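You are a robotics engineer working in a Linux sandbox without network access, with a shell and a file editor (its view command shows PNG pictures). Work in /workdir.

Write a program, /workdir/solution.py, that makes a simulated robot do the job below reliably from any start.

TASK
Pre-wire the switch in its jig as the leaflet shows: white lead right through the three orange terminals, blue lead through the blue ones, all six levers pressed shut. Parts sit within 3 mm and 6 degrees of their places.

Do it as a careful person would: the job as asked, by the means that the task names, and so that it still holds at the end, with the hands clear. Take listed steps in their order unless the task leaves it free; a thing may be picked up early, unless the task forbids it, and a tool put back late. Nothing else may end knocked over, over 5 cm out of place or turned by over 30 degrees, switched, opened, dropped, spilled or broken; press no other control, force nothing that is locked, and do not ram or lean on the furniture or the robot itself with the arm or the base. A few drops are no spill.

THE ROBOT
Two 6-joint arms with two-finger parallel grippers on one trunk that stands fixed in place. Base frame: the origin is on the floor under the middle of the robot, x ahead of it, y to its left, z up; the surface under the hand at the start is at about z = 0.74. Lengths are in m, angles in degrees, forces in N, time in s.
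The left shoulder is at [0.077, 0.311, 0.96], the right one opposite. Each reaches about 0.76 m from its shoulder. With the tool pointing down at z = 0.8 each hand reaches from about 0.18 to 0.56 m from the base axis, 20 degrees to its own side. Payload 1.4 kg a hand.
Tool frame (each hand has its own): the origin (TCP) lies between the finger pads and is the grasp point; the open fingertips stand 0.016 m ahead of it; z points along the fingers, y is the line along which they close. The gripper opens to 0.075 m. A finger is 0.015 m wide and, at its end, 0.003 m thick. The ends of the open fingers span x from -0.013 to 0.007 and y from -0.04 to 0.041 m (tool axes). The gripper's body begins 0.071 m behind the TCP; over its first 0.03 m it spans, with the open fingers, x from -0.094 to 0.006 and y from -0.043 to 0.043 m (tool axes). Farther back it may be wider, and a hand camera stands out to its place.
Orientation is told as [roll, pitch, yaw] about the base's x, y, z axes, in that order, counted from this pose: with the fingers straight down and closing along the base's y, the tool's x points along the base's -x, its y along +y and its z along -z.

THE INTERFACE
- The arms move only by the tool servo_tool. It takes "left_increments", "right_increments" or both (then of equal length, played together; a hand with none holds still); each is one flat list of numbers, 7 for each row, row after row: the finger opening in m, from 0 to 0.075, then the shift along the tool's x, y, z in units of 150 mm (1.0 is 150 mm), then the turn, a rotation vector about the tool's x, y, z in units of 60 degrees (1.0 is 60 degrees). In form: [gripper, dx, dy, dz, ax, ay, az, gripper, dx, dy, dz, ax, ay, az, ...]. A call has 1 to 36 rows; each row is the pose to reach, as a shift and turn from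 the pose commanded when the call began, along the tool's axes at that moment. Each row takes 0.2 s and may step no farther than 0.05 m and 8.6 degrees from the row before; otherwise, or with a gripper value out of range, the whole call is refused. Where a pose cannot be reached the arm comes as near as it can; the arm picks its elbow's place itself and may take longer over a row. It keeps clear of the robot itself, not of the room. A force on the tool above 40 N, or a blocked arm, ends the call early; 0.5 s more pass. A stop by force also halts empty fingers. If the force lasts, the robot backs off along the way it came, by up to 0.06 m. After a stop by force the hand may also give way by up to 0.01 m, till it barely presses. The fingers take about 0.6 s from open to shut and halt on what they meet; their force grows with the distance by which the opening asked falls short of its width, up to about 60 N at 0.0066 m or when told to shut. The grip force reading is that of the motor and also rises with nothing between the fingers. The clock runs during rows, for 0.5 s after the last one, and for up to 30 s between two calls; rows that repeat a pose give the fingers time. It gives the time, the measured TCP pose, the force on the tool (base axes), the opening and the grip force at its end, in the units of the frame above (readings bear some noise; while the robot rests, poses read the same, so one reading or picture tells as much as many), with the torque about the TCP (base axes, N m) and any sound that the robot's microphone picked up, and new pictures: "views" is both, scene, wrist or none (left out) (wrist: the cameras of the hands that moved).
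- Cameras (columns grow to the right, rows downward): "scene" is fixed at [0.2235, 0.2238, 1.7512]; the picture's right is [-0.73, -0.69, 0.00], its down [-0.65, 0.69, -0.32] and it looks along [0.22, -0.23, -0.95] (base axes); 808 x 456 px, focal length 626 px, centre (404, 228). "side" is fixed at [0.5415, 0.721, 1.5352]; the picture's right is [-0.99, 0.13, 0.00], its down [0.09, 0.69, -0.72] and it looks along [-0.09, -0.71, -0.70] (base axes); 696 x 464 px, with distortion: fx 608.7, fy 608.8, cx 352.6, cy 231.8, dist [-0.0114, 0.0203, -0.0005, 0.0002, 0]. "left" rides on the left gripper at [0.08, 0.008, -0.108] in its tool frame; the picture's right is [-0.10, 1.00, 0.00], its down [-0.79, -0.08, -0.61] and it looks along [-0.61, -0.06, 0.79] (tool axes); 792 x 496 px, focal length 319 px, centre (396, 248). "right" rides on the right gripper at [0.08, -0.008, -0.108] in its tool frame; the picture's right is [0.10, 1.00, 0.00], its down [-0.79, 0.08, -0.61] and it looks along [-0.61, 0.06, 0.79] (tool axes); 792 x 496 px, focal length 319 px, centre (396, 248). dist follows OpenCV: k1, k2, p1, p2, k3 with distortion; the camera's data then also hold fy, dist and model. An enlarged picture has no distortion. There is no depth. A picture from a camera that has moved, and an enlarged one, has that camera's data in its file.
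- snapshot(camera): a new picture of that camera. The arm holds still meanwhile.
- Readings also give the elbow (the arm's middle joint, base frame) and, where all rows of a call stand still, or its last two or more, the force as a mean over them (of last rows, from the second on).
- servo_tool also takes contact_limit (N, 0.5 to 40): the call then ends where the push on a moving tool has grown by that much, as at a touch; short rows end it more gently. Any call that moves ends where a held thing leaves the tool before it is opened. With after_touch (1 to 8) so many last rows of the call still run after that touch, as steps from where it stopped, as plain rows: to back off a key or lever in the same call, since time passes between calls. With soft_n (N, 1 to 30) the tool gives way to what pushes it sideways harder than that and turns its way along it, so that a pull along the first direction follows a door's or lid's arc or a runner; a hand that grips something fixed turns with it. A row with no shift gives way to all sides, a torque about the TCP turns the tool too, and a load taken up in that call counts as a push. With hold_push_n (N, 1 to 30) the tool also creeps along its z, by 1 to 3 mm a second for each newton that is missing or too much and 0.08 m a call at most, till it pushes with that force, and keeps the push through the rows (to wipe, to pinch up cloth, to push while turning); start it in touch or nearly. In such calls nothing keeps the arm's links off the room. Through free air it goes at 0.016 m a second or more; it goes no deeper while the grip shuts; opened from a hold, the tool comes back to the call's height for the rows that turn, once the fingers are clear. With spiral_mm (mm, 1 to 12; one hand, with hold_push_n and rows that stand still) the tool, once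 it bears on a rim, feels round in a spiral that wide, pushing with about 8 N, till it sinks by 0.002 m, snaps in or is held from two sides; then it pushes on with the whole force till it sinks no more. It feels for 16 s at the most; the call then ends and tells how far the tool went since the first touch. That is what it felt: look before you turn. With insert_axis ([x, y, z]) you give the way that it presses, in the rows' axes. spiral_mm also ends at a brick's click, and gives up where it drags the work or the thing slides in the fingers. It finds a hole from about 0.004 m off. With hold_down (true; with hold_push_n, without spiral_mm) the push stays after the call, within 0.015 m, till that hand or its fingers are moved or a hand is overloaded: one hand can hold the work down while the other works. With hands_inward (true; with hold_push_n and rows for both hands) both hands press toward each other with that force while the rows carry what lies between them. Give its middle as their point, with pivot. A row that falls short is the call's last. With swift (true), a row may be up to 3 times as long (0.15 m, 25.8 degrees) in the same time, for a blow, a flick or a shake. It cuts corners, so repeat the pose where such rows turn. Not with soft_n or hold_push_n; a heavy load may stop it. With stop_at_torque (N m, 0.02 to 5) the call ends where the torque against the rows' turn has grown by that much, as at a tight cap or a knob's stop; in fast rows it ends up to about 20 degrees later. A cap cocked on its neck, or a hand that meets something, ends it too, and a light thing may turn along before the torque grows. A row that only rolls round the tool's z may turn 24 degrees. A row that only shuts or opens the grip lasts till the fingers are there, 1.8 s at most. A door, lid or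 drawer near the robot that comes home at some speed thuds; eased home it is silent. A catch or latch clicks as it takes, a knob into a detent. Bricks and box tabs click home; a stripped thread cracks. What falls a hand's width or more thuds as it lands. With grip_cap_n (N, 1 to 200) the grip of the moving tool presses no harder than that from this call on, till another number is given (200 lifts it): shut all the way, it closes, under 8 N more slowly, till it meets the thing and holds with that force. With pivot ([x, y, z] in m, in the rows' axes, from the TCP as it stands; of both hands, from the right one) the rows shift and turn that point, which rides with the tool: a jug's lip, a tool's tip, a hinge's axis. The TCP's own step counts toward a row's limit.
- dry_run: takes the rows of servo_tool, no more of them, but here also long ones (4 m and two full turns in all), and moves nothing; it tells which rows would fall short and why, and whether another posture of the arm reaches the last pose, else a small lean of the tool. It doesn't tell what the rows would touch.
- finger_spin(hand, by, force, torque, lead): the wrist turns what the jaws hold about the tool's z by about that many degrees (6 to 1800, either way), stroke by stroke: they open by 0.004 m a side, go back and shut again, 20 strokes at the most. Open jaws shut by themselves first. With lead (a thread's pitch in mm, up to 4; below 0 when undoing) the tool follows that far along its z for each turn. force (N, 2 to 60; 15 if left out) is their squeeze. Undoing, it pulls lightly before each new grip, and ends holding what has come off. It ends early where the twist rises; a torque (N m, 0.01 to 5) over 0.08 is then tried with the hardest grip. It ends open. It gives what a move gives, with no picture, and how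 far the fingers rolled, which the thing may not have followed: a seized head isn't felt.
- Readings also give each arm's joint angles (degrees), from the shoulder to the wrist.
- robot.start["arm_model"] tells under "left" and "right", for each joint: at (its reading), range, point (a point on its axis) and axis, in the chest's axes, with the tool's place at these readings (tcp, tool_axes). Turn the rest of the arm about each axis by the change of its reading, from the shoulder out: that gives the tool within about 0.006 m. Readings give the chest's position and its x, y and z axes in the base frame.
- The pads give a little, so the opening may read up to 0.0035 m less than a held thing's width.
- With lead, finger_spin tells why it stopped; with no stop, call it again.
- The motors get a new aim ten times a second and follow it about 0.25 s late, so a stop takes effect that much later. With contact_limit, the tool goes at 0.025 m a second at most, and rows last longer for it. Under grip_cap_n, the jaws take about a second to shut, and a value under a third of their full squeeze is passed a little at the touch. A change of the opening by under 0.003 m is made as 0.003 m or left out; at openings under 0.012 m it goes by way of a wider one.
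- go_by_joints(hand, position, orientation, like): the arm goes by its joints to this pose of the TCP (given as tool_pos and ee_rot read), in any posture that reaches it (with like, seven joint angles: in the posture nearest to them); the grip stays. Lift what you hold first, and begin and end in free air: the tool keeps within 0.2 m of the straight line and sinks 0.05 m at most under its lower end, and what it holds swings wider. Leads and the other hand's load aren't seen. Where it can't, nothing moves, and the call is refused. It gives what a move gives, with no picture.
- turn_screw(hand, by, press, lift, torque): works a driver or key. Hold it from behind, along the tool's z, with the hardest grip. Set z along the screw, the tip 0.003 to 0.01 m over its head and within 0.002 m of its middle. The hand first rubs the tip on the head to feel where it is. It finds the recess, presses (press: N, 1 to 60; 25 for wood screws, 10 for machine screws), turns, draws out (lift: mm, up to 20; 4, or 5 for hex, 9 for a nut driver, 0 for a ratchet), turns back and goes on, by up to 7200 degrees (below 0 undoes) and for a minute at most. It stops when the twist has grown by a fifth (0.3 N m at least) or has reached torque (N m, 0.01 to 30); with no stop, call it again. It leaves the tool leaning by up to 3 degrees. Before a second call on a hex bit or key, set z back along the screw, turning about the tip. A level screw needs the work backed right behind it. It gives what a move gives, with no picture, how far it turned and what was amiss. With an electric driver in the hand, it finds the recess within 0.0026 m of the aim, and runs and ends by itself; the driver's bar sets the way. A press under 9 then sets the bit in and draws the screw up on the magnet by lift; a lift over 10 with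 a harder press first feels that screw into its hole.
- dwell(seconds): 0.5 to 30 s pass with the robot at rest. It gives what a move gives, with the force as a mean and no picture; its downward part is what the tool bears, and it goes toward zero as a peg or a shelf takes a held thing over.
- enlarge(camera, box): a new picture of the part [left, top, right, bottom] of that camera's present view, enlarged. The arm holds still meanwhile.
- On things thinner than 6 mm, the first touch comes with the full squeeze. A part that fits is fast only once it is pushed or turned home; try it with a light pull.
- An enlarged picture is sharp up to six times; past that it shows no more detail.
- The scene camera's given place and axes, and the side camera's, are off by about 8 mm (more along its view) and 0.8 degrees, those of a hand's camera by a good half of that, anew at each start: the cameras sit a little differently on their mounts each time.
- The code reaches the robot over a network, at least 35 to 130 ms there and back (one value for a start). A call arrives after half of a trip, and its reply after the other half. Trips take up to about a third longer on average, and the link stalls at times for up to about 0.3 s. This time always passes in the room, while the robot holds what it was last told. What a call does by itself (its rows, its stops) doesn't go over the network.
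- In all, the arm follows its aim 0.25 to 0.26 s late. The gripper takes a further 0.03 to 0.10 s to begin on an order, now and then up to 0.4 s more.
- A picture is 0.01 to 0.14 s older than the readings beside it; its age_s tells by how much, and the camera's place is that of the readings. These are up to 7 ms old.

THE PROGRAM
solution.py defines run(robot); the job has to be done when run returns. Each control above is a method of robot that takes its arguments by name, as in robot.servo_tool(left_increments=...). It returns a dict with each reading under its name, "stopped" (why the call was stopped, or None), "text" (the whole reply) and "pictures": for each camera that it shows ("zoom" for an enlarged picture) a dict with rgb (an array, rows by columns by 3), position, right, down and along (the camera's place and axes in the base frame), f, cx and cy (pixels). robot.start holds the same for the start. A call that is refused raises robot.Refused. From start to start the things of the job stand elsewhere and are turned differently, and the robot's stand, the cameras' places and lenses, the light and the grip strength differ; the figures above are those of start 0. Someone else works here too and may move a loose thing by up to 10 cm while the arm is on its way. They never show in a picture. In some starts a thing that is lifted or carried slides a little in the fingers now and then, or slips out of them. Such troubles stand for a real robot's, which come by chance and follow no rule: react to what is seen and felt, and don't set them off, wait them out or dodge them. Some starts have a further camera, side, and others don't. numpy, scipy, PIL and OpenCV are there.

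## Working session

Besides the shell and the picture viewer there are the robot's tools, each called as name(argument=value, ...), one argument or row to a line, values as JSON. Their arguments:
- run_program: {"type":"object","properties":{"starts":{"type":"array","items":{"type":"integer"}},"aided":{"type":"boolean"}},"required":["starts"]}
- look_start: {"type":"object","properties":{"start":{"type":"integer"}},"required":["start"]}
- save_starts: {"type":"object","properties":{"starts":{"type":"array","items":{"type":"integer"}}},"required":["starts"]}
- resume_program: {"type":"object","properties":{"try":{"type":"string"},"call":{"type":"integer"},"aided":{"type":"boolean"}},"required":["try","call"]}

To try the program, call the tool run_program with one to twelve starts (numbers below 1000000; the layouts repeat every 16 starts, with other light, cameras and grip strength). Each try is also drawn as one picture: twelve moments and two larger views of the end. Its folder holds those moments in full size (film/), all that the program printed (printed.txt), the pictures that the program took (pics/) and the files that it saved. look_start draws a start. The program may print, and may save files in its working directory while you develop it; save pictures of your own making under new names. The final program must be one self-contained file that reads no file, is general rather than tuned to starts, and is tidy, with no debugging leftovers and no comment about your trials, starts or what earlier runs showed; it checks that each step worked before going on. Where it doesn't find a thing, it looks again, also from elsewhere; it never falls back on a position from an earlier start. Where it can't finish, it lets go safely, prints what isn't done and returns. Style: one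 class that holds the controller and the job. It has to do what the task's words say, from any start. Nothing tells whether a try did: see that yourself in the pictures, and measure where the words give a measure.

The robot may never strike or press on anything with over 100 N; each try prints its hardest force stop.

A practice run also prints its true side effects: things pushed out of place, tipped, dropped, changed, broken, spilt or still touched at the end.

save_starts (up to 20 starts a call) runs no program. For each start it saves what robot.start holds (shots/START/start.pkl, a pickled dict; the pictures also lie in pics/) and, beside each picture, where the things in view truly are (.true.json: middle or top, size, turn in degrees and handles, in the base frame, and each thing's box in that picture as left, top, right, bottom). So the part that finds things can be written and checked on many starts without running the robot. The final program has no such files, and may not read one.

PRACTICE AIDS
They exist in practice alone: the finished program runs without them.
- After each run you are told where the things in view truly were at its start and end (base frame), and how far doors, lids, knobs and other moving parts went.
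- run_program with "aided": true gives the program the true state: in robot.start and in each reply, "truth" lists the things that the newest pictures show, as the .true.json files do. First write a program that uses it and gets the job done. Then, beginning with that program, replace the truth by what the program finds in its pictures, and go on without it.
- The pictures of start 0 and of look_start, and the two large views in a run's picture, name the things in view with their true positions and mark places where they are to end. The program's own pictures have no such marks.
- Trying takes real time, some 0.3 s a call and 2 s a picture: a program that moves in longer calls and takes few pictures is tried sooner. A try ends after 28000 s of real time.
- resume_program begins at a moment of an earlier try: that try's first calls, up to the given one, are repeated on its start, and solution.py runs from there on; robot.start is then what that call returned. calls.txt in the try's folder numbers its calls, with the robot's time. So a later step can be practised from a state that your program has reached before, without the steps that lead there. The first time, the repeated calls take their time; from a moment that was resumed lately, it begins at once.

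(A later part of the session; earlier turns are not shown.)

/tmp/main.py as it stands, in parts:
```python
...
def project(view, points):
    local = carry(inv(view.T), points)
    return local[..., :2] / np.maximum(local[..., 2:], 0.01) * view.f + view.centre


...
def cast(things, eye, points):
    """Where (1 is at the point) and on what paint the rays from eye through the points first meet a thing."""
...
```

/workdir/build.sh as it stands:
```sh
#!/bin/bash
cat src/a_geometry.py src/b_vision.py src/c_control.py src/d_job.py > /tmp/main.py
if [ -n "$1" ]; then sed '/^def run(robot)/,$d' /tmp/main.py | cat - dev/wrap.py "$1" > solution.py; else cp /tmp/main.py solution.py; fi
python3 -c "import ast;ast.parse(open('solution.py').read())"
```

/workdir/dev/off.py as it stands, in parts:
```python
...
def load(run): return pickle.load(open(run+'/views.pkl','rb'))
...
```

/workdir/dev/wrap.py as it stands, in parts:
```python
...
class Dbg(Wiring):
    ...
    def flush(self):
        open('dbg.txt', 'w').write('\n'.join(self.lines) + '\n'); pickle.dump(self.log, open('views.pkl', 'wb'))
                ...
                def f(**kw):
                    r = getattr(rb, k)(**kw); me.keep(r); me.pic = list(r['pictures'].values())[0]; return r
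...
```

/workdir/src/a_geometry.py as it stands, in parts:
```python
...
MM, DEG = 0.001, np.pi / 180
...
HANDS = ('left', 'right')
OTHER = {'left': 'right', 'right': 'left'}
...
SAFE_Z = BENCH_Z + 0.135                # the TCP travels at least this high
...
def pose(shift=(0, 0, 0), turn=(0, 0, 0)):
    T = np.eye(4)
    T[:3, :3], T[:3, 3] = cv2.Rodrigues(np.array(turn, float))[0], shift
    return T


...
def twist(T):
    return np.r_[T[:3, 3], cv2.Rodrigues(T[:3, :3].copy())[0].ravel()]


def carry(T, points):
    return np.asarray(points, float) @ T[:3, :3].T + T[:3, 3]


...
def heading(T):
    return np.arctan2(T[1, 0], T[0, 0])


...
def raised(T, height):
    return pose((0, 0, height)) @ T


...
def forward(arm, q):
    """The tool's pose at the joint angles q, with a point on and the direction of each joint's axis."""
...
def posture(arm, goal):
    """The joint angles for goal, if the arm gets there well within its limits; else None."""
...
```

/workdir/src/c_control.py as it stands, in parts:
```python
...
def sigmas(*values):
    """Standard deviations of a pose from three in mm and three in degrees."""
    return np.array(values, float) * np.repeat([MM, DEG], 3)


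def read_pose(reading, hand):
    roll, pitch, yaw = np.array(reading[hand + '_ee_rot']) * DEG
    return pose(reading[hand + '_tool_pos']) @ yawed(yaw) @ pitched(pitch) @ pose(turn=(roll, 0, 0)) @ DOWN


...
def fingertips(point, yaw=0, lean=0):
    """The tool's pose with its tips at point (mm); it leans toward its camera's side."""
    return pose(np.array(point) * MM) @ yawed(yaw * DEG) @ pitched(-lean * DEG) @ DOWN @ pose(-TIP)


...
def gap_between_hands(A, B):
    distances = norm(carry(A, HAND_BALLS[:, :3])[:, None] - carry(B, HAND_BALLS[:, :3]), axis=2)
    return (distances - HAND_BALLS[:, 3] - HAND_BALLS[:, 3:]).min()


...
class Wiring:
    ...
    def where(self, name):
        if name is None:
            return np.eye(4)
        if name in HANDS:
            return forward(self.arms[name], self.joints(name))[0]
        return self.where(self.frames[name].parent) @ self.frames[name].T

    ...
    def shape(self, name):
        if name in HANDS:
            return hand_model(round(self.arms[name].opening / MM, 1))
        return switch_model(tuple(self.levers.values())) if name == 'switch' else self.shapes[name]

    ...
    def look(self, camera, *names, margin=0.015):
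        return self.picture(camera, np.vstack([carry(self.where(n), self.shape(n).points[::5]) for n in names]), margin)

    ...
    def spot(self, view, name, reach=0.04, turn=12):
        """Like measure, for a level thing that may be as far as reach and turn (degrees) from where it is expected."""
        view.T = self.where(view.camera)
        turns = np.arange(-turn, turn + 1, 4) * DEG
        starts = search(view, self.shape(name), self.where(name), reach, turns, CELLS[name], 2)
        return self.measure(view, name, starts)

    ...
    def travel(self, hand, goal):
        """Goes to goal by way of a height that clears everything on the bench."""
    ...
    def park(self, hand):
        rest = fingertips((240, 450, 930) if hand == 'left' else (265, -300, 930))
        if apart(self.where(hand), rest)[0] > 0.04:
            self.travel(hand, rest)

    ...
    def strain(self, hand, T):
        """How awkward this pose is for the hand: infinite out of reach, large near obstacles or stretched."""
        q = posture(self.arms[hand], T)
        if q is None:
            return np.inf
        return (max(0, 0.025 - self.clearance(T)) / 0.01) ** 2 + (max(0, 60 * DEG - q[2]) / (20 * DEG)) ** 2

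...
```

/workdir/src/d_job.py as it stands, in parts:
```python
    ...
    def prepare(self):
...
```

View /tmp/m.png

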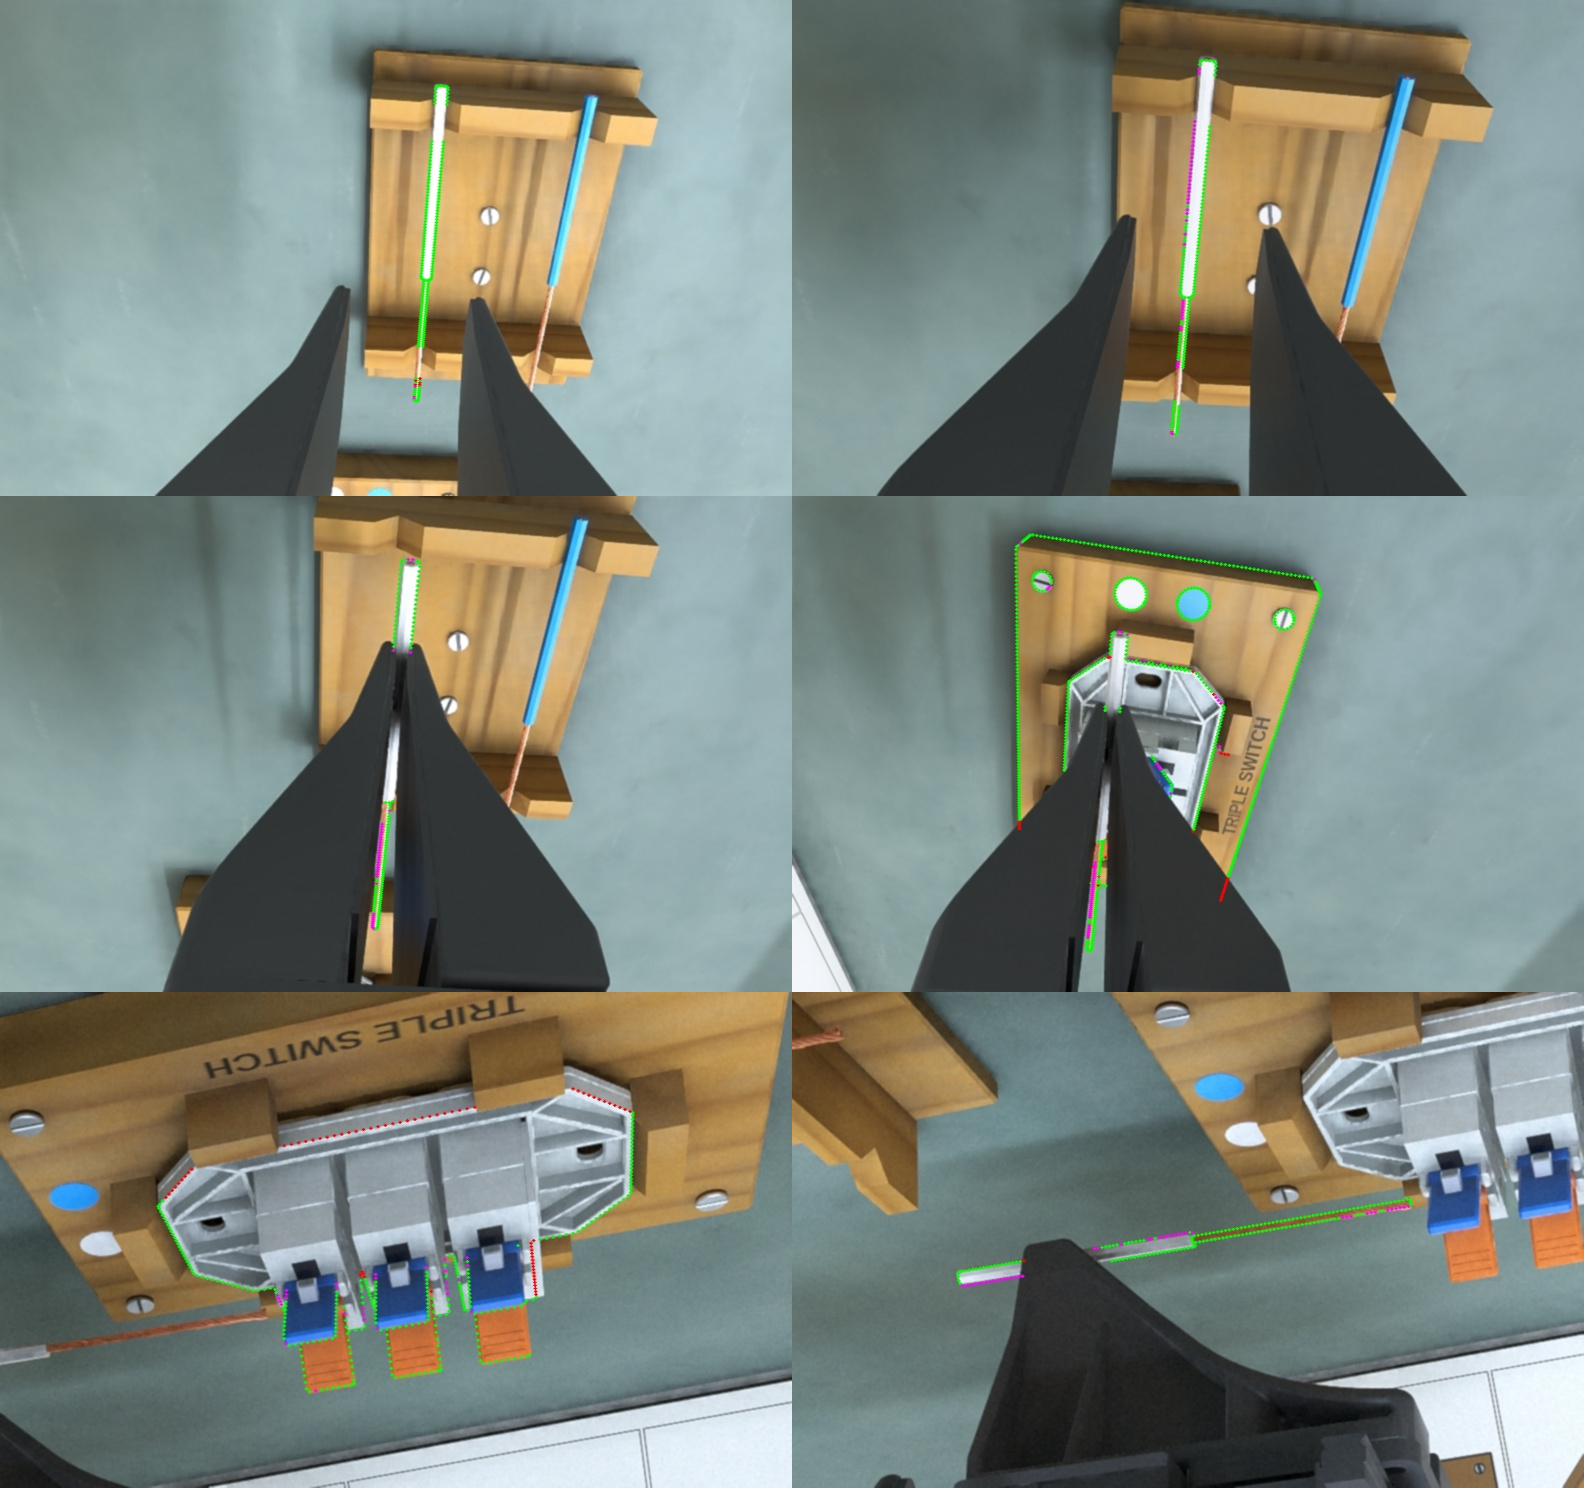

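```bash
cd /workdir && cat dev/ba1.py dev/ba2.py dev/x2.py dev/x3.py; ls runs; python3 - <<'E'
exec(open('dev/off.py').read())
L=load('runs/018_start0')
for e in L:
    if e['camera']=='right camera' or e['name']=='white':
        t=e['before']['truth']
        print(e['n'],e['camera'],e['name'],'qR',e['before']['q']['right']/DEG, t['white bridge lead']['centre'],t['white bridge lead']['yaw'],t['white bridge lead']['tilt'], 'est',e['after']['T']['white'][:3,3]*1000 if 'white' in e['after']['T'] else None)
print(L[-1]['before']['truth'].keys()); print(L[-1]['before']['truth']['white bridge lead'])
E
```

```text
from data import *
from scipy.optimize import least_squares
def camT(p):
    T=np.eye(4); T[:3,:3]=Rot.from_matrix(np.array([p['right'],p['down'],p['along']]).T).as_matrix(); T[:3,3]=p['position']; return T
def mk(v):
    T=np.eye(4); T[:3,:3]=Rot.from_rotvec(v[3:]).as_matrix(); T[:3,3]=v[:3]; return T
def vec(T): return np.r_[T[:3,3],Rot.from_matrix(T[:3,:3]).as_rotvec()]
def proj(p,T,X):
    Y=X@T[:3,:3].T+T[:3,3]; return Y[:,:2]/Y[:,2:]*p['f']+[p['cx'],p['cy']]
def ba(P,picks,dims,fixed,world):
    names=[k for k in dims if k not in fixed]; I=list(picks)
    x0=np.r_[[dims[k] for k in names],np.concatenate([vec(np.linalg.inv(camT(P[i]))@world) for i in I])]
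    def res(x):
        d=dict(dims); d.update(zip(names,x)); out=[]
        for n,i in enumerate(I):
            T=mk(x[len(names)+6*n:][:6])
            X=np.array([eval(e,{'np':np},d) for e,_ in picks[i]],float)*.001
            out.append((proj(P[i],T,X)-np.array([u for _,u in picks[i]])).ravel())
        return np.concatenate(out)
    r=least_squares(res,x0,x_scale='jac'); print('rms',np.sqrt(np.mean(r.fun**2)),'max',np.abs(r.fun).max())
    print({k:round(float(v),2) for k,v in zip(names,r.x)})
    return {i:mk(r.x[len(names)+6*n:][:6]) for n,i in enumerate(I)}
if __name__=='__main__':
    st,P=load('005_start2')
    picks={11:[('L,-W,H',(262,229)),('-L,-W,H',(644,252)),('L,-W,0',(268,213)),('-L,-W,0',(635,237)),('sx,-sy,H+1',(287,254)),('-sx,-sy,H+1',(616,275)),('sx,sy,H+1',(299,405))],
    14:[('L,-W,H',(284,303)),('-L,-W,H',(630,71)),('-L,W,H',(720,283)),('L,W,H',(420,434)),('-L,-W,0',(621,59)),('sx,-sy,H+1',(314,314)),('-sx,-sy,H+1',(618,118)),('-sx,sy,H+1',(693,283)),('sx,sy,H+1',(424,420)),('dx,-dy,H',(359,356))],
    7:[('L,W,H',(104,113)),('L,-W,H',(428,133)),('L,W,0',(120,83)),('L,-W,0',(429,104)),('-L,-W,H',(414,378)),('sx,sy,H+1',(143,146)),('sx,-sy,H+1',(397,163)),('-sx,-sy,H+1',(397,372)),('dx,dy,H',(237,150)),('dx,-dy,H',(304,154))],
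    57:[('-L,-W,H',(618,121)),('-L,-W,0',(610,72)),('L,-W,H',(312,322)),('L,-W,0',(310,286)),('-sx,-sy,H+1',(610,156)),('-sx,sy,H+1',(753,232)),('sx,-sy,H+1',(340,322)),('sx,sy,H+1',(481,353))]}
    W=mk([.43,-.13,.74,0,0,-np.pi/2])
    T=ba(P,picks,dict(L=75,W=48,H=16,sx=67,sy=40,dx=67,dy=10),['L'],W)
    for i in T: print(i,vec(camT(P[i])@T[i]))
    # switch
    picks={48:[],}
    sheet([P[i]['rgb'] for i in [48,43,45,50]],'/tmp/a.png',2,1,[48,43,45,50])
from ba1 import *
st,P=load('005_start2')
picks={48:[('-a,W,R',(184,98)),('a,W,R',(585,30)),('L,b,R',(650,95)),('L,-b,R',(641,240)),('a,-W,R',(585,302)),('-a,-W,R',(252,357)),('-L,-b,R',(180,313)),('-L,b,R',(139,176)),('-a,W,B',(185,85)),('a,W,B',(583,19)),
('-x2,w,T',(234,161)),('-x1,w,T',(335,146)),('-x0,w,T',(350,143)),('x0,w,T',(447,128)),('x1,w,T',(465,124)),('xf,w,T',(557,109)),
('-p-lw,-ly,lz',(296,377)),('-p+lw,-ly,lz',(354,370)),('-lw,-ly,lz',(404,360)),('lw,-ly,lz',(460,353)),('p-lw,-ly,lz',(510,343)),('p+lw,-ly,lz',(567,335))],
43:[('L,b,R',(321,60)),('L,-b,R',(510,41)),('a,W,R',(257,128)),('a,-W,R',(582,97)),('-a,W,R',(316,372)),('-a,-W,R',(545,351)),('L,b,B',(321,44)),('L,-b,B',(508,24)),
('xf,w,T',(310,238)),('xf,-w,T',(546,215)),('-x2,w,T',(340,409)),('-x2,-w,T',(527,394)),
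('xf,cy+m,cz-m',(344,205)),('xf,cy-m,cz-m',(385,200)),('xf,cy-m,cz+m',(385,228)),('xf,cy+m,cz+m',(345,231)),('xf,-cy+m,cz-m',(464,193)),('xf,-cy-m,cz-m',(506,189)),('xf,-cy-m,cz+m',(506,216)),('xf,-cy+m,cz+m',(464,220))],
45:[('xf,w,T',(339,347)),('xf,-w,T',(556,329)),('-x2,w,T',(351,393)),('-x2,-w,T',(538,383)),('xf,cy+m,cz-m',(370,298)),('xf,cy-m,cz-m',(408,295)),('xf,cy-m,cz+m',(410,328)),('xf,cy+m,cz+m',(372,332)),('xf,-cy+m,cz-m',(484,289)),('xf,-cy-m,cz-m',(522,286)),('xf,-cy-m,cz+m',(522,319)),('xf,-cy+m,cz+m',(484,323)),
('xi,cy+n,cz-n',(382,313)),('xi,cy-n,cz-n',(397,312)),('xi,cy-n,cz+n',(398,326)),('xi,cy+n,cz+n',(383,327)),('a,W,R',(289,238)),('a,-W,R',(599,215))],
50:[('a,W,R',(618,61)),('-a,W,R',(180,132)),('L,b,R',(671,96)),('-L,b,R',(136,183)),('a,W,B',(615,34)),('-a,W,B',(181,107)),('-x2,w,T',(257,243)),('-x1,w,T',(350,229)),('-x0,w,T',(366,226)),('x0,w,T',(457,212)),('x1,w,T',(476,209)),('xf,w,T',(568,193)),
('-p-lw,-ly,lz',(308,385)),('-p+lw,-ly,lz',(360,378)),('-lw,-ly,lz',(402,371)),('lw,-ly,lz',(454,363)),('p-lw,-ly,lz',(498,358)),('p+lw,-ly,lz',(549,350))]}
W=mk([.438,.061,.74,0,0,np.radians(129)])
T=ba(P,picks,dict(L=50,W=29,a=36,b=15,R=9,B=3,x0=8,x1=11,x2=28,xf=28,w=21,T=27.5,p=19.5,lw=5,ly=14,lz=44,cy=10,cz=22,m=3.5,xi=24,n=1.5),['L','T'],W)
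for i in T: print(i,vec(camT(P[i])@T[i]))
im=P[45]['rgb'][270:350,350:540]; im2=P[44]['rgb'][250:330,345:535]
cv2.imwrite('/tmp/a.png',cv2.resize(np.vstack([im,im2]),None,fx=5,fy=5,interpolation=cv2.INTER_CUBIC)[:,:,::-1])
def run(robot):
    w = Dbg(robot)
    try:
        w.prepare(); hand = 'left'; arm = w.arms[hand]
        G = fingertips((0, 0, 13), 0, 0)
        w.travel(hand, backed(w.where('switch') @ G, .07)); w.loosen('switch', sigmas(2, 2, 0, 0, 0, 2))
        w.spot(w.look(hand, 'switch', margin=.03), 'switch', .02)
        base = arm.q + arm.lag[:, 0]
        def step(d, tag, rows=1, look=True):
            aim = base + np.array(d) * DEG; last = inverse(arm, arm.command, arm.q); q0 = arm.q
            w.command(hand, list(np.linspace(last, aim, rows + 1)[1:]) + [aim]); q1 = arm.q
            w.note(robot.dwell(seconds=1))
            s = ''
            if look:
                v = w.look(hand, 'switch'); f = fit(v, w.shape('switch'), w.where('switch'), w.others('switch'), np.diag(sigmas(3, 3, 3, .5, .5, .5) ** 2))
                s = 'true-est', (f.T[:3, 3] - w.where('switch')[:3, 3]) * 1000, round(f.share, 2)
            w.say(tag, 'aim', np.array(d, float), 'q', (q1 - base) / DEG, 'creep', (arm.q - q1) / DEG, *s)
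        for j, b in ((1, 1.4), (2, 1.0), (3, .7)):
            for k in (2, -1, -1.3, -1.6, -2, 0, 1, 1.3, 1.6, 2, -2, 0):
                d = np.zeros(6); d[j] = k * b; step(d, 'j%d' % j)
    finally: w.flush()
def run(robot):
    w = Dbg(robot); rng = np.random.default_rng(1); data = []
    try:
        hand = 'right'; arm = w.arms[hand]; w.park('left')
        T0 = fingertips((450, -150, 830), 90, 0); w.travel(hand, T0); q0 = posture(arm, T0)
        def rec(tag, **k): data.append(dict(tag=tag, q=arm.q.copy(), T=read_pose(w.reading, hand), **k))
        w.command(hand, [arm.q] * 2); rec('start')
        for hold in (1, 2):
            for k in range(30):
                q = arm.q.copy(); s = np.where(np.abs(q0 - q) > 1 * DEG, np.sign(q0 - q), rng.choice([-1, 1], 6)); a = s * PLAY * rng.uniform(.9, 2.4, 6)
                w.command(hand, [q + a] * hold + [q, q]); rec('pulse%d' % hold, before=q, a=a)
        for n, top in ((6, 2.2), (10, 2.2), (10, 1.8)):
            for k in range(10):
                q = q0 + rng.normal(0, .6, 6) * DEG; b = arm.q.copy()
                w.command(hand, [q + PLAY * A * (-1) ** i for i, A in enumerate(np.linspace(top, .9, n))] + [q]); rec('dither%d_%.1f' % (n, top), before=b, aim=q)
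    finally: pickle.dump(data, open('data.pkl', 'wb')); w.flush()
002_start0
003_start12
004_start12
005_start2
006_start12
007_start12
008_start12
009_start12
010_start12
010_start3
011_start12
011_start3
012_start5
013_start0
013_start12
014_start0
014_start12
015_start0
016_start0
017_start0
018_start0
2 right camera right qR [ -0.07  -4.51 116.62  67.7   90.2    0.16] [0.452, -0.14, 0.765] -90.0 0 est None
5 scene camera white qR [ -0.07  -4.51 116.62  67.7   90.2    0.16] [0.452, -0.14, 0.765] -90.0 0 est [ 468.87 -143.25  765.  ]
8 right camera jig qR [39.41 53.78 47.34 67.78 90.    1.02] [0.452, -0.14, 0.765] -90.0 0 est [ 457.45 -151.66  765.  ]
15 right camera white qR [ 24.24  37.1   80.12  59.03  89.63 -63.56] [0.452, -0.14, 0.765] -90.0 0 est [ 453.26 -148.98  765.04]
16 right camera white qR [ 24.66  39.32  88.54  48.76  89.4  -64.55] [0.452, -0.14, 0.765] -90.0 0 est [ 453.31 -148.6   765.04]
17 right camera white qR [ 24.64  39.54  88.97  48.33  89.18 -64.47] [0.451, -0.14, 0.801] -90.0 2 est [ 451.55 -149.74  802.39]
18 right camera jig qR [ 41.13  60.01  44.15  64.26  95.52 -48.42] [0.481, 0.023, 0.832] -90.0 12 est [486.35  14.03 831.82]
18 right camera switch qR [ 41.13  60.01  44.15  64.26  95.52 -48.42] [0.481, 0.023, 0.832] -90.0 12 est [486.07  13.56 831.79]
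18 right camera white qR [ 41.13  60.01  44.15  64.26  95.52 -48.42] [0.481, 0.023, 0.832] -90.0 12 est [486.06  13.53 831.8 ]
20 left camera white qR [ 32.85  46.65  80.21  39.75  95.04 -55.9 ] [0.492, -0.066, 0.787] -91.0 13 est [492.53 -73.4  789.27]
22 left camera white qR [ 35.3   50.39  74.7   41.6   95.4  -53.66] [0.494, -0.043, 0.781] -90.0 13 est [494.57 -50.75 784.34]
24 left camera white qR [ 35.6   51.07  74.02  41.86  95.26 -53.44] [0.493, -0.041, 0.779] -90.0 13 est [494.52 -48.85 781.86]
26 left camera white qR [ 36.62  52.4   71.59  43.34  96.22 -52.3 ] [0.493, -0.035, 0.779] -91.0 12 est [494.52 -42.45 781.82]
28 left camera white qR [ 37.54  55.2   65.89  48.88  98.31 -50.76] [0.493, -0.035, 0.781] -91.0 12 est [493.46 -42.27 784.23]
30 left camera white qR [ 38.42  59.21  57.66  56.08 100.75 -48.57] [0.491, -0.034, 0.784] -93.0 12 est [493.65 -41.81 786.83]
dict_keys(['lever-terminal switch', 'white bridge lead', 'blue bridge lead', 'grey bell push module', 'white socket module', 'cream switch module', 'red pigtail', 'brown pigtail', 'white pigtail', 'blue pigtail', 'green pigtail', 'black pigtail', 'yellow pigtail', 'first blue terminal lever', 'first orange terminal lever', 'white face plate', 'second orange terminal lever', 'third orange terminal lever', 'second blue terminal lever', 'third blue terminal lever', 'triple switch leaflet'])
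{'name': 'white bridge lead', 'centre': [0.491, -0.034, 0.784], 'size': [0.116, 0.004, 0.004], 'yaw': -93.0, 'tilt': 12, 'foot_top_z': [0.776, 0.792]}
```

```bash
cd /workdir && cat > dev/x7.py <<'E'
DRIFT = 0.4 * DEG
def run(robot):
    w = Dbg(robot); rng = np.random.default_rng(3); data = []
    try:
        w.prepare()
        for hand in HANDS:
            arm = w.arms[hand]; done = 0
            while done < 30:
                p = (rng.uniform(300, 560), rng.uniform(-100, 300) * (1 if hand == 'left' else -1), rng.uniform(820, 920))
                T = fingertips(p, rng.uniform(0, 360), 0) @ pose(turn=(rng.normal(0, 12) * DEG, rng.normal(0, 15) * DEG, 0))
                if w.strain(hand, T) > 1.5 or gap_between_hands(T, w.where(OTHER[hand])) < .1: continue
                if posture(arm, raised(T, max(0, SAFE_Z - T[2, 3]))) is None: continue
                lens = w.lenses[hand]; v = Record(T=T @ w.frames[hand + ' camera'].T, f=lens.f, centre=lens.centre); seen = []
                for name in ('jig', 'rack', 'switch'):
                    pts = carry(w.where(name), w.shape(name).points[::9]); px = project(v, pts)
                    vis = (px > 10).all(1) & (px < lens.size - 10).all(1) & np.isinf(cast([(w.shape(hand), T)], v.T[:3, 3], pts)[0])
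                    if vis.mean() > .85 and norm(pts.mean(0) - v.T[:3, 3]) < .36: seen.append(name)
                if not seen: continue
                q0 = arm.q.copy(); w.travel(hand, T); done += 1
                for name in seen[:2]:
                    view = w.look(hand, name, margin=.025)
                    ok = w.spot(view, name, .02, 4); f = w.last_fit
                    if ok: data.append(dict(hand=hand, name=name, q=arm.q.copy(), q0=q0, read=read_pose(w.reading, hand), joints=w.reading[hand + '_joint angles'], seen=inv(w.log[-1]['before']['T'][hand + ' camera']) @ f.T, info=f.info, share=f.share, n=view.n))
            w.park(hand)
    finally:
        pickle.dump(dict(data=data, arms={h: vars(a) for h, a in w.arms.items()}, T={n: w.where(n) for n in w.frames}, mount={h: w.frames[h + ' camera'].T for h in HANDS}, truth=w.truth, log0=[(e['name'], e['before']['T'], e['after']['T']) for e in w.log[:2]]), open('data.pkl', 'wb')); w.flush()
E
./build.sh dev/x7.py
```

```text
(no output)
```

run_program(
  starts=[0,3],
  aided=true,
)

```text
start 0: the program ran to its end; ended at 336 s after 157 calls; force stops 0; side effects: none; picture: runs/019_start0/film.png
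truly, at the start (base frame, m): lever-terminal switch middle [0.519, 0.211, 0.754], turned 152.0 degrees; white bridge lead middle [0.452, -0.14, 0.765], turned -90.0 degrees; blue bridge lead middle [0.408, -0.14, 0.765], turned -90.0 degrees; grey bell push module middle [0.42, 0.44, 0.757], turned -90.0 degrees; white socket module middle [0.42, 0.385, 0.757], turned -90.0 degrees; cream switch module middle [0.42, 0.33, 0.757], turned -90.0 degrees; red pigtail middle [0.511, 0.434, 0.788], turned -90.0 degrees; brown pigtail middle [0.511, 0.402, 0.788], turned -90.0 degrees; white pigtail middle [0.512, 0.368, 0.788], turned -90.0 degrees; blue pigtail middle [0.547, 0.434, 0.788], turned -90.0 degrees; green pigtail middle [0.547, 0.4, 0.788], turned -90.0 degrees; black pigtail middle [0.548, 0.368, 0.788], turned -90.0 degrees; yellow pigtail middle [0.548, 0.336, 0.788], turned -90.0 degrees; first blue terminal lever middle [0.506, 0.229, 0.776], turned to 60.0 degrees (shut 0.0, open 60.0); first orange terminal lever middle [0.498, 0.212, 0.776], turned to 60.0 degrees (shut 0.0, open 60.0); white face plate middle [0.44, 0.755, 0.757], turned -90.0 degrees
truly, at the end (base frame, m): lever-terminal switch middle [0.519, 0.211, 0.754], turned 152.0 degrees; white bridge lead middle [0.452, -0.14, 0.765], turned -90.0 degrees; blue bridge lead middle [0.408, -0.14, 0.765], turned -90.0 degrees; grey bell push module middle [0.42, 0.44, 0.757], turned -90.0 degrees; white socket module middle [0.42, 0.385, 0.757], turned -90.0 degrees; cream switch module middle [0.42, 0.33, 0.757], turned -90.0 degrees; red pigtail middle [0.511, 0.434, 0.788], turned -90.0 degrees; brown pigtail middle [0.511, 0.402, 0.788], turned -90.0 degrees; white pigtail middle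 [0.512, 0.368, 0.788], turned -90.0 degrees; blue pigtail middle [0.547, 0.434, 0.788], turned -90.0 degrees; green pigtail middle [0.547, 0.4, 0.788], turned -90.0 degrees; black pigtail middle [0.548, 0.368, 0.788], turned -90.0 degrees; yellow pigtail middle [0.548, 0.336, 0.788], turned -90.0 degrees; first blue terminal lever middle [0.506, 0.229, 0.776], turned to 60.0 degrees (shut 0.0, open 60.0); first orange terminal lever middle [0.498, 0.212, 0.776], turned to 60.0 degrees (shut 0.0, open 60.0); white face plate middle [0.44, 0.755, 0.757], turned -90.0 degrees
truly, parts that move: first blue terminal lever turns from 0 (shut) to 60 (open) degrees: 60 at the start, 60 to 60 on the way, 60 at the end; first orange terminal lever turns from 0 (shut) to 60 (open) degrees: 60 at the start, 60 to 60 on the way, 60 at the end; second orange terminal lever turns from 0 (shut) to 60 (open) degrees: 60 at the start, 60 to 60 on the way, 60 at the end; third orange terminal lever turns from 0 (shut) to 60 (open) degrees: 60 at the start, 60 to 60 on the way, 60 at the end; second blue terminal lever turns from 0 (shut) to 60 (open) degrees: 60 at the start, 60 to 60 on the way, 60 at the end; third blue terminal lever turns from 0 (shut) to 60 (open) degrees: 60 at the start, 60 to 60 on the way, 60 at the end

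start 3: the program ran to its end; ended at 340 s after 158 calls; force stops 0; side effects: none; picture: runs/019_start3/film.png
truly, at the start (base frame, m): lever-terminal switch middle [0.497, 0.184, 0.754], turned -147.0 degrees; white bridge lead middle [0.502, -0.19, 0.765], turned -90.0 degrees; blue bridge lead middle [0.458, -0.19, 0.765], turned -90.0 degrees; first blue terminal lever middle [0.475, 0.182, 0.776], turned to 60.0 degrees (shut 0.0, open 60.0); first orange terminal lever middle [0.486, 0.166, 0.776], turned to 60.0 degrees (shut 0.0, open 60.0); second blue terminal lever middle [0.492, 0.192, 0.776], turned to 60.0 degrees (shut 0.0, open 60.0); second orange terminal lever middle [0.502, 0.177, 0.776], turned to 60.0 degrees (shut 0.0, open 60.0); third blue terminal lever middle [0.508, 0.203, 0.776], turned to 60.0 degrees (shut 0.0, open 60.0); third orange terminal lever middle [0.518, 0.187, 0.776], turned to 60.0 degrees (shut 0.0, open 60.0); cream switch module middle [0.47, 0.28, 0.757], turned -90.0 degrees; white socket module middle [0.47, 0.335, 0.757], turned -90.0 degrees
truly, at the end (base frame, m): lever-terminal switch middle [0.497, 0.184, 0.754], turned -147.0 degrees; white bridge lead middle [0.502, -0.19, 0.765], turned -90.0 degrees; blue bridge lead middle [0.458, -0.19, 0.765], turned -90.0 degrees; grey bell push module middle [0.47, 0.39, 0.757], turned -90.0 degrees; white socket module middle [0.47, 0.335, 0.757], turned -90.0 degrees; cream switch module middle [0.47, 0.28, 0.757], turned -90.0 degrees; red pigtail middle [0.561, 0.384, 0.788], turned -90.0 degrees; brown pigtail middle [0.562, 0.352, 0.788], turned -90.0 degrees; white pigtail middle [0.562, 0.318, 0.788], turned -90.0 degrees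; first blue terminal lever middle [0.475, 0.182, 0.776], turned to 60.0 degrees (shut 0.0, open 60.0); blue pigtail middle [0.597, 0.383, 0.788], turned -90.0 degrees; second blue terminal lever middle [0.492, 0.192, 0.776], turned to 60.0 degrees (shut 0.0, open 60.0); third blue terminal lever middle [0.508, 0.203, 0.776], turned to 60.0 degrees (shut 0.0, open 60.0); white face plate middle [0.49, 0.705, 0.757], turned -90.0 degrees; green pigtail middle [0.597, 0.35, 0.788], turned -90.0 degrees; first orange terminal lever middle [0.486, 0.166, 0.776], turned to 60.0 degrees (shut 0.0, open 60.0)
truly, parts that move: first blue terminal lever turns from 0 (shut) to 60 (open) degrees: 60 at the start, 60 to 60 on the way, 60 at the end; first orange terminal lever turns from 0 (shut) to 60 (open) degrees: 60 at the start, 60 to 60 on the way, 60 at the end; second blue terminal lever turns from 0 (shut) to 60 (open) degrees: 60 at the start, 60 to 60 on the way, 60 at the end; second orange terminal lever turns from 0 (shut) to 60 (open) degrees: 60 at the start, 60 to 60 on the way, 60 at the end; third blue terminal lever turns from 0 (shut) to 60 (open) degrees: 60 at the start, 60 to 60 on the way, 60 at the end; third orange terminal lever turns from 0 (shut) to 60 (open) degrees: 60 at the start, 60 to 60 on the way, 60 at the end
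```

```bash
cd /workdir && cat > dev/ba3.py <<'E'
exec(open('/workdir/dev/off.py').read())
from scipy.optimize import least_squares
def gravity(arm,q):
    # rough link masses: upper arm, forearm, wrist, hand
    T,P,A=forward(arm,q)
    ms=[(1.3,(P[1]+P[2])/2,2),(1.0,(P[2]+P[3])/2,3),(.4,P[4],4),(.9,carry(T,(-.03,0,-.13)),6)]
    tau=np.zeros(6)
    for m,c,n in ms:
        for j in range(n): tau[j]+=np.cross(c-P[j],[0,0,-9.81*m])@A[j]
    return tau
def run(D,terms,show=False,hands=HANDS):
    data=[d for d in D['data'] if d['hand'] in hands]; arms={h:Record(**a) for h,a in D['arms'].items()}
    sizes=dict(off=6,mount=6,sag=6,gain=6,back=6,base=6,tool=6,sin=12,link=9)
    sig=dict(off=[3*DEG]*6,mount=[.006]*3+[1*DEG]*3,sag=[1*DEG]*6,gain=[.03]*6,back=[.5*DEG]*6,base=[.01]*3+[2*DEG]*3,tool=[.005]*3+[2*DEG]*3,sin=[1*DEG]*12,link=[.005]*9)
    idx={};n=0;S=[]
    for h in hands:
        for t in terms: idx[h,t]=slice(n,n+sizes[t]); n+=sizes[t]; S+=sig[t]
    for o in('jig','rack','switch'): idx[o]=slice(n,n+6); n+=6; S+=[.03,.03,.003,.3*DEG,.3*DEG,3*DEG]
    S=np.array(S); tr=D['truth']['lever-terminal switch']
    for d in data: d['tau']=gravity(arms[d['hand']],d['q'])
    def cam(x,d):
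        h=d['hand']; g=lambda t:x[idx[h,t]] if t in terms else np.zeros(sizes[t])
        q=d['q']+g('off')+g('sag')*d['tau']/np.array([1,5,3,1,1,1])+g('gain')*(d['q']-[0,.6,1.4,1,1.57,0])+g('back')*np.sign(d['q']-d['q0'])+g('sin')[:6]*np.sin(d['q'])+g('sin')[6:]*np.cos(d['q'])
        a=Record(**vars(arms[h]))
        if 'link' in terms:
            l=g('link').reshape(3,3); a.points=a.points.copy(); a.points[2:]+=l[0]; a.points[3:]+=l[1]; a.points[5:]+=l[2]; a.tool=pose(l.sum(0))@a.tool
        sh=pose(a.points[0])
        return sh@pose(*g('base').reshape(2,3))@inv(sh)@forward(a,q)[0]@D['mount'][h]@pose(*g('mount').reshape(2,3))
    def raw(x):
        O={o:D['T'][o]@pose(*x[idx[o]].reshape(2,3)) for o in('jig','rack','switch')}
        return np.array([twist(inv(O[d['name']])@cam(x,d)@d['seen']) for d in data]),O
    def res(x):
        r,O=raw(x)
        return np.r_[(r/sigmas(1,1,1,.3,.3,.3)).ravel(),x/S,(O['switch'][:2,3]-tr['centre'][:2])/.0005,np.sin(heading(O['switch'])-tr['yaw']*DEG)/(.3*DEG)]
    r=least_squares(res,np.zeros(n),x_scale=S,loss='soft_l1',f_scale=2,max_nfev=12)
    R=raw(r.x)[0]*U
    print(terms,'cost %.0f'%r.cost,*[(h,np.sqrt((R[[d['hand']==h for d in data]]**2).mean(0))) for h in hands])
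    if show:
        for h in hands:
            for t in terms: print('  ',h,t,r.x[idx[h,t]]*(U if t in('mount','base') else 1000 if t=='link' else 100 if t=='gain' else 1/DEG))
    return r,R,data
if __name__=='__main__':
    for s in sys.argv[1:]:
        D=pickle.load(open(s+'/data.pkl','rb')); print(s,len(D['data']))
        run(D,('off','mount'),True)
        for t in('sag','gain','back','base','sin','link'): run(D,('off','mount',t),True)
E
(timeout 550 python3 dev/ba3.py runs/019_start0 > /tmp/a0.txt &  timeout 550 python3 dev/ba3.py runs/019_start3 > /tmp/a3.txt; wait); cat /tmp/a0.txt /tmp/a3.txt
```

```text
runs/019_start0 70
('off', 'mount') cost 363 ('left', array([0.98, 1.46, 1.56, 0.2 , 0.3 , 0.19])) ('right', array([1.3 , 1.63, 1.49, 0.39, 0.23, 0.17]))
   left off [ 3.56 -0.59  0.43 -3.47  1.34 -0.84]
   left mount [-0.1   0.24 -0.99 -0.18 -0.07  0.07]
   right off [-3.55  0.75  0.57  4.2   0.01 -1.36]
   right mount [ 0.2   1.51 -1.46 -0.13  0.11 -0.12]
('off', 'mount', 'sag') cost 282 ('left', array([0.87, 1.3 , 0.86, 0.2 , 0.22, 0.19])) ('right', array([1.08, 1.31, 1.27, 0.31, 0.25, 0.16]))
   left off [ 3.66 -1.99  0.97 -3.95  1.39 -0.79]
   left mount [ 0.31  0.76 -1.54 -0.16 -0.1   0.01]
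   left sag [-0.    0.5   0.31  0.35  0.15  0.01]
   right off [-3.32  0.19  0.42  4.13 -0.06 -1.16]
   right mount [ 0.16  0.47 -1.04 -0.19  0.06 -0.13]
   right sag [-0.    0.19  0.2   0.55  0.01  0.01]
('off', 'mount', 'gain') cost 214 ('left', array([0.97, 1.41, 0.81, 0.22, 0.3 , 0.25])) ('right', array([0.89, 1.2 , 0.93, 0.24, 0.22, 0.21]))
   left off [ 2.52 -2.8   3.28 -3.67  1.45 -0.67]
   left mount [ 0.47 -0.26  0.24 -0.18 -0.12 -0.03]
   left gain [ 1.4   1.96 -1.01 -1.6  -1.1  -0.12]
   right off [-1.97  1.25 -1.04  5.41 -0.33 -1.04]
   right mount [ 0.03 -0.78  0.36 -0.23  0.07 -0.1 ]
   right gain [-0.98 -0.42 -0.34 -1.43 -0.78 -0.01]
('off', 'mount', 'back') cost 324 ('left', array([0.99, 1.45, 1.38, 0.19, 0.29, 0.17])) ('right', array([0.84, 1.5 , 1.39, 0.36, 0.24, 0.14]))
   left off [ 3.53 -0.65  0.69 -3.65  1.35 -0.87]
   left mount [ 0.11  0.65 -1.43 -0.19 -0.1   0.03]
   left back [-0.    0.02 -0.04 -0.06 -0.03 -0.07]
   right off [-3.47  0.92  0.42  4.22  0.02 -1.3 ]
   right mount [ 0.12  1.68 -2.15 -0.19  0.14 -0.09]
   right back [-0.11  0.07  0.1   0.1  -0.03 -0.02]
('off', 'mount', 'base') cost 126 ('left', array([0.87, 1.33, 0.81, 0.2 , 0.25, 0.18])) ('right', array([0.81, 1.11, 0.64, 0.25, 0.19, 0.15]))
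   left off [ 0.69  0.55  0.19 -3.85  1.18 -0.82]
   left mount [ 0.39  1.61 -2.61 -0.15 -0.11 -0.01]
   left base [-13.95   3.17  -0.16  -0.08  -0.71  -0.31]
   right off [-0.38  0.47  0.3   4.95 -0.67 -1.  ]
   right mount [-0.13  2.42 -2.6  -0.07  0.09 -0.06]
   right base [18.49  0.56 -6.14 -0.68 -0.82 -0.17]
('off', 'mount', 'sin') cost 260 ('left', array([0.93, 1.36, 0.89, 0.22, 0.25, 0.2 ])) ('right', array([0.91, 1.37, 1.21, 0.32, 0.25, 0.18]))
   left off [ 3.14 -1.77  2.42 -3.75  1.33 -0.74]
   left mount [ 0.41  0.62 -1.14 -0.19 -0.11 -0.02]
   left sin [ 0.44  0.43  0.04 -0.6   0.09 -0.06  0.07 -0.49  0.51  0.3   0.27  0.03]
   right off [-2.71  0.71  0.41  4.16 -0.14 -1.03]
   right mount [ 0.17  0.56 -1.42 -0.22  0.05 -0.12]
   right sin [-0.28  0.05 -0.13 -0.    0.01  0.    0.    0.07  0.18  0.61  0.08 -0.11]
('off', 'mount', 'link') cost 233 ('left', array([0.95, 1.75, 0.73, 0.23, 0.23, 0.19])) ('right', array([0.92, 1.16, 0.69, 0.28, 0.2 , 0.14]))
   left off [ 3.58  0.35 -0.42 -3.06  1.35 -0.59]
   left mount [ 0.43  2.54 -2.59 -0.13 -0.1  -0.03]
   left link [-0.38  1.47 -0.2  -4.72 -0.97 -1.65 -3.   -3.65  2.51]
   right off [-2.99  1.02  0.48  4.37 -0.39 -1.1 ]
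   right mount [ 0.11  1.11 -1.31 -0.11  0.09 -0.09]
   right link [-0.34  1.05 -0.4   0.54  1.57  1.91 -0.93 -1.02  1.18]
runs/019_start3 68
('off', 'mount') cost 151 ('left', array([0.76, 0.86, 0.99, 0.21, 0.25, 0.15])) ('right', array([0.81, 0.94, 1.11, 0.27, 0.2 , 0.13]))
   left off [ 1.08 -0.06  0.58 -2.42  0.67 -0.96]
   left mount [ 0.09  2.33 -3.46 -0.15 -0.07  0.07]
   right off [-0.89  0.47  0.22  0.11  0.08 -2.34]
   right mount [-0.69  2.39 -3.56 -0.09  0.15 -0.16]
('off', 'mount', 'sag') cost 95 ('left', array([0.83, 0.78, 0.51, 0.15, 0.15, 0.15])) ('right', array([0.72, 0.72, 0.78, 0.15, 0.17, 0.12]))
   left off [ 0.96 -1.39  1.03 -2.28  0.66 -0.89]
   left mount [ 0.1   1.12 -1.44 -0.05 -0.07  0.06]
   left sag [-0.    0.52  0.01  0.64  1.16  0.45]
   right off [-0.63  0.67 -0.17  0.21 -0.21 -2.31]
   right mount [-0.66  0.95 -1.37 -0.03  0.14 -0.14]
   right sag [-0.   -0.01  0.09  0.68  0.45  0.32]
('off', 'mount', 'gain') cost 113 ('left', array([0.81, 0.77, 0.76, 0.2 , 0.17, 0.18])) ('right', array([0.72, 0.91, 1.05, 0.22, 0.2 , 0.15]))
   left off [ 0.63 -1.23  1.55 -2.3   0.72 -0.92]
   left mount [ 0.1   0.31 -0.37 -0.17 -0.06  0.08]
   left gain [ 0.59  0.57 -0.87 -1.45 -0.69 -0.14]
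   right off [-0.32  0.36 -0.29  0.65  0.14 -2.26]
   right mount [-0.67  0.75 -1.11 -0.09  0.16 -0.14]
   right gain [-0.37 -0.04 -0.23 -1.49 -0.2  -0.04]
('off', 'mount', 'back') cost 139 ('left', array([0.72, 0.93, 0.99, 0.22, 0.24, 0.15])) ('right', array([0.84, 0.9 , 1.12, 0.25, 0.19, 0.13]))
   left off [ 0.92 -0.26  0.8  -2.44  0.65 -0.95]
   left mount [ 0.06  2.11 -3.13 -0.17 -0.07  0.07]
   left back [ 0.02  0.05 -0.02 -0.06 -0.02 -0.04]
   right off [-0.72  0.59 -0.21  0.45  0.07 -2.33]
   right mount [-0.8   1.91 -2.66 -0.1   0.14 -0.15]
   right back [-0.03 -0.04 -0.03 -0.09 -0.03 -0.03]
('off', 'mount', 'base') cost 88 ('left', array([0.75, 0.77, 0.46, 0.2 , 0.23, 0.14])) ('right', array([0.68, 0.78, 0.87, 0.23, 0.17, 0.12]))
   left off [ 0.21  0.65  0.01 -2.27  0.49 -1.01]
   left mount [ 0.36  2.34 -3.28 -0.15 -0.08  0.05]
   left base [-7.99 -0.62 -2.06  0.05 -0.7  -0.09]
   right off [-0.19  0.47  0.55  0.02 -0.38 -2.39]
   right mount [-0.6   2.6  -3.51 -0.1   0.13 -0.16]
   right base [ 2.48  0.16 -1.97 -0.47 -0.71 -0.08]
('off', 'mount', 'sin') cost 107 ('left', array([0.78, 0.79, 0.77, 0.2 , 0.18, 0.18])) ('right', array([0.69, 0.88, 1.01, 0.22, 0.2 , 0.15]))
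   left off [ 0.77 -1.24  1.76 -2.27  0.66 -0.93]
   left mount [ 0.07  0.97 -1.11 -0.17 -0.06  0.08]
   left sin [ 0.32  0.29 -0.03 -0.53  0.04 -0.11 -0.22 -0.25  0.5   0.48  0.31  0.06]
   right off [-0.27  0.54 -0.31  0.58  0.05 -2.21]
   right mount [-0.67  1.1  -1.61 -0.09  0.16 -0.14]
   right sin [-0.28 -0.01 -0.18 -0.28  0.04 -0.06  0.07  0.    0.05  0.69  0.05 -0.09]
('off', 'mount', 'link') cost 104 ('left', array([0.83, 0.84, 0.6 , 0.18, 0.25, 0.15])) ('right', array([0.67, 0.83, 0.69, 0.25, 0.18, 0.13]))
   left off [ 0.94  0.41 -0.21 -1.89  0.66 -0.86]
   left mount [ 0.22  2.19 -2.33 -0.12 -0.07  0.05]
   left link [ 0.85  0.41 -0.25 -1.14  2.42 -1.26 -2.72  1.04  2.21]
   right off [-0.75  0.81 -0.14  0.42 -0.05 -2.45]
   right mount [-0.71  1.12 -1.64 -0.09  0.15 -0.15]
   right link [ 0.54  2.34  2.87  1.98  2.72  0.2  -3.47 -2.33  1.36]
```

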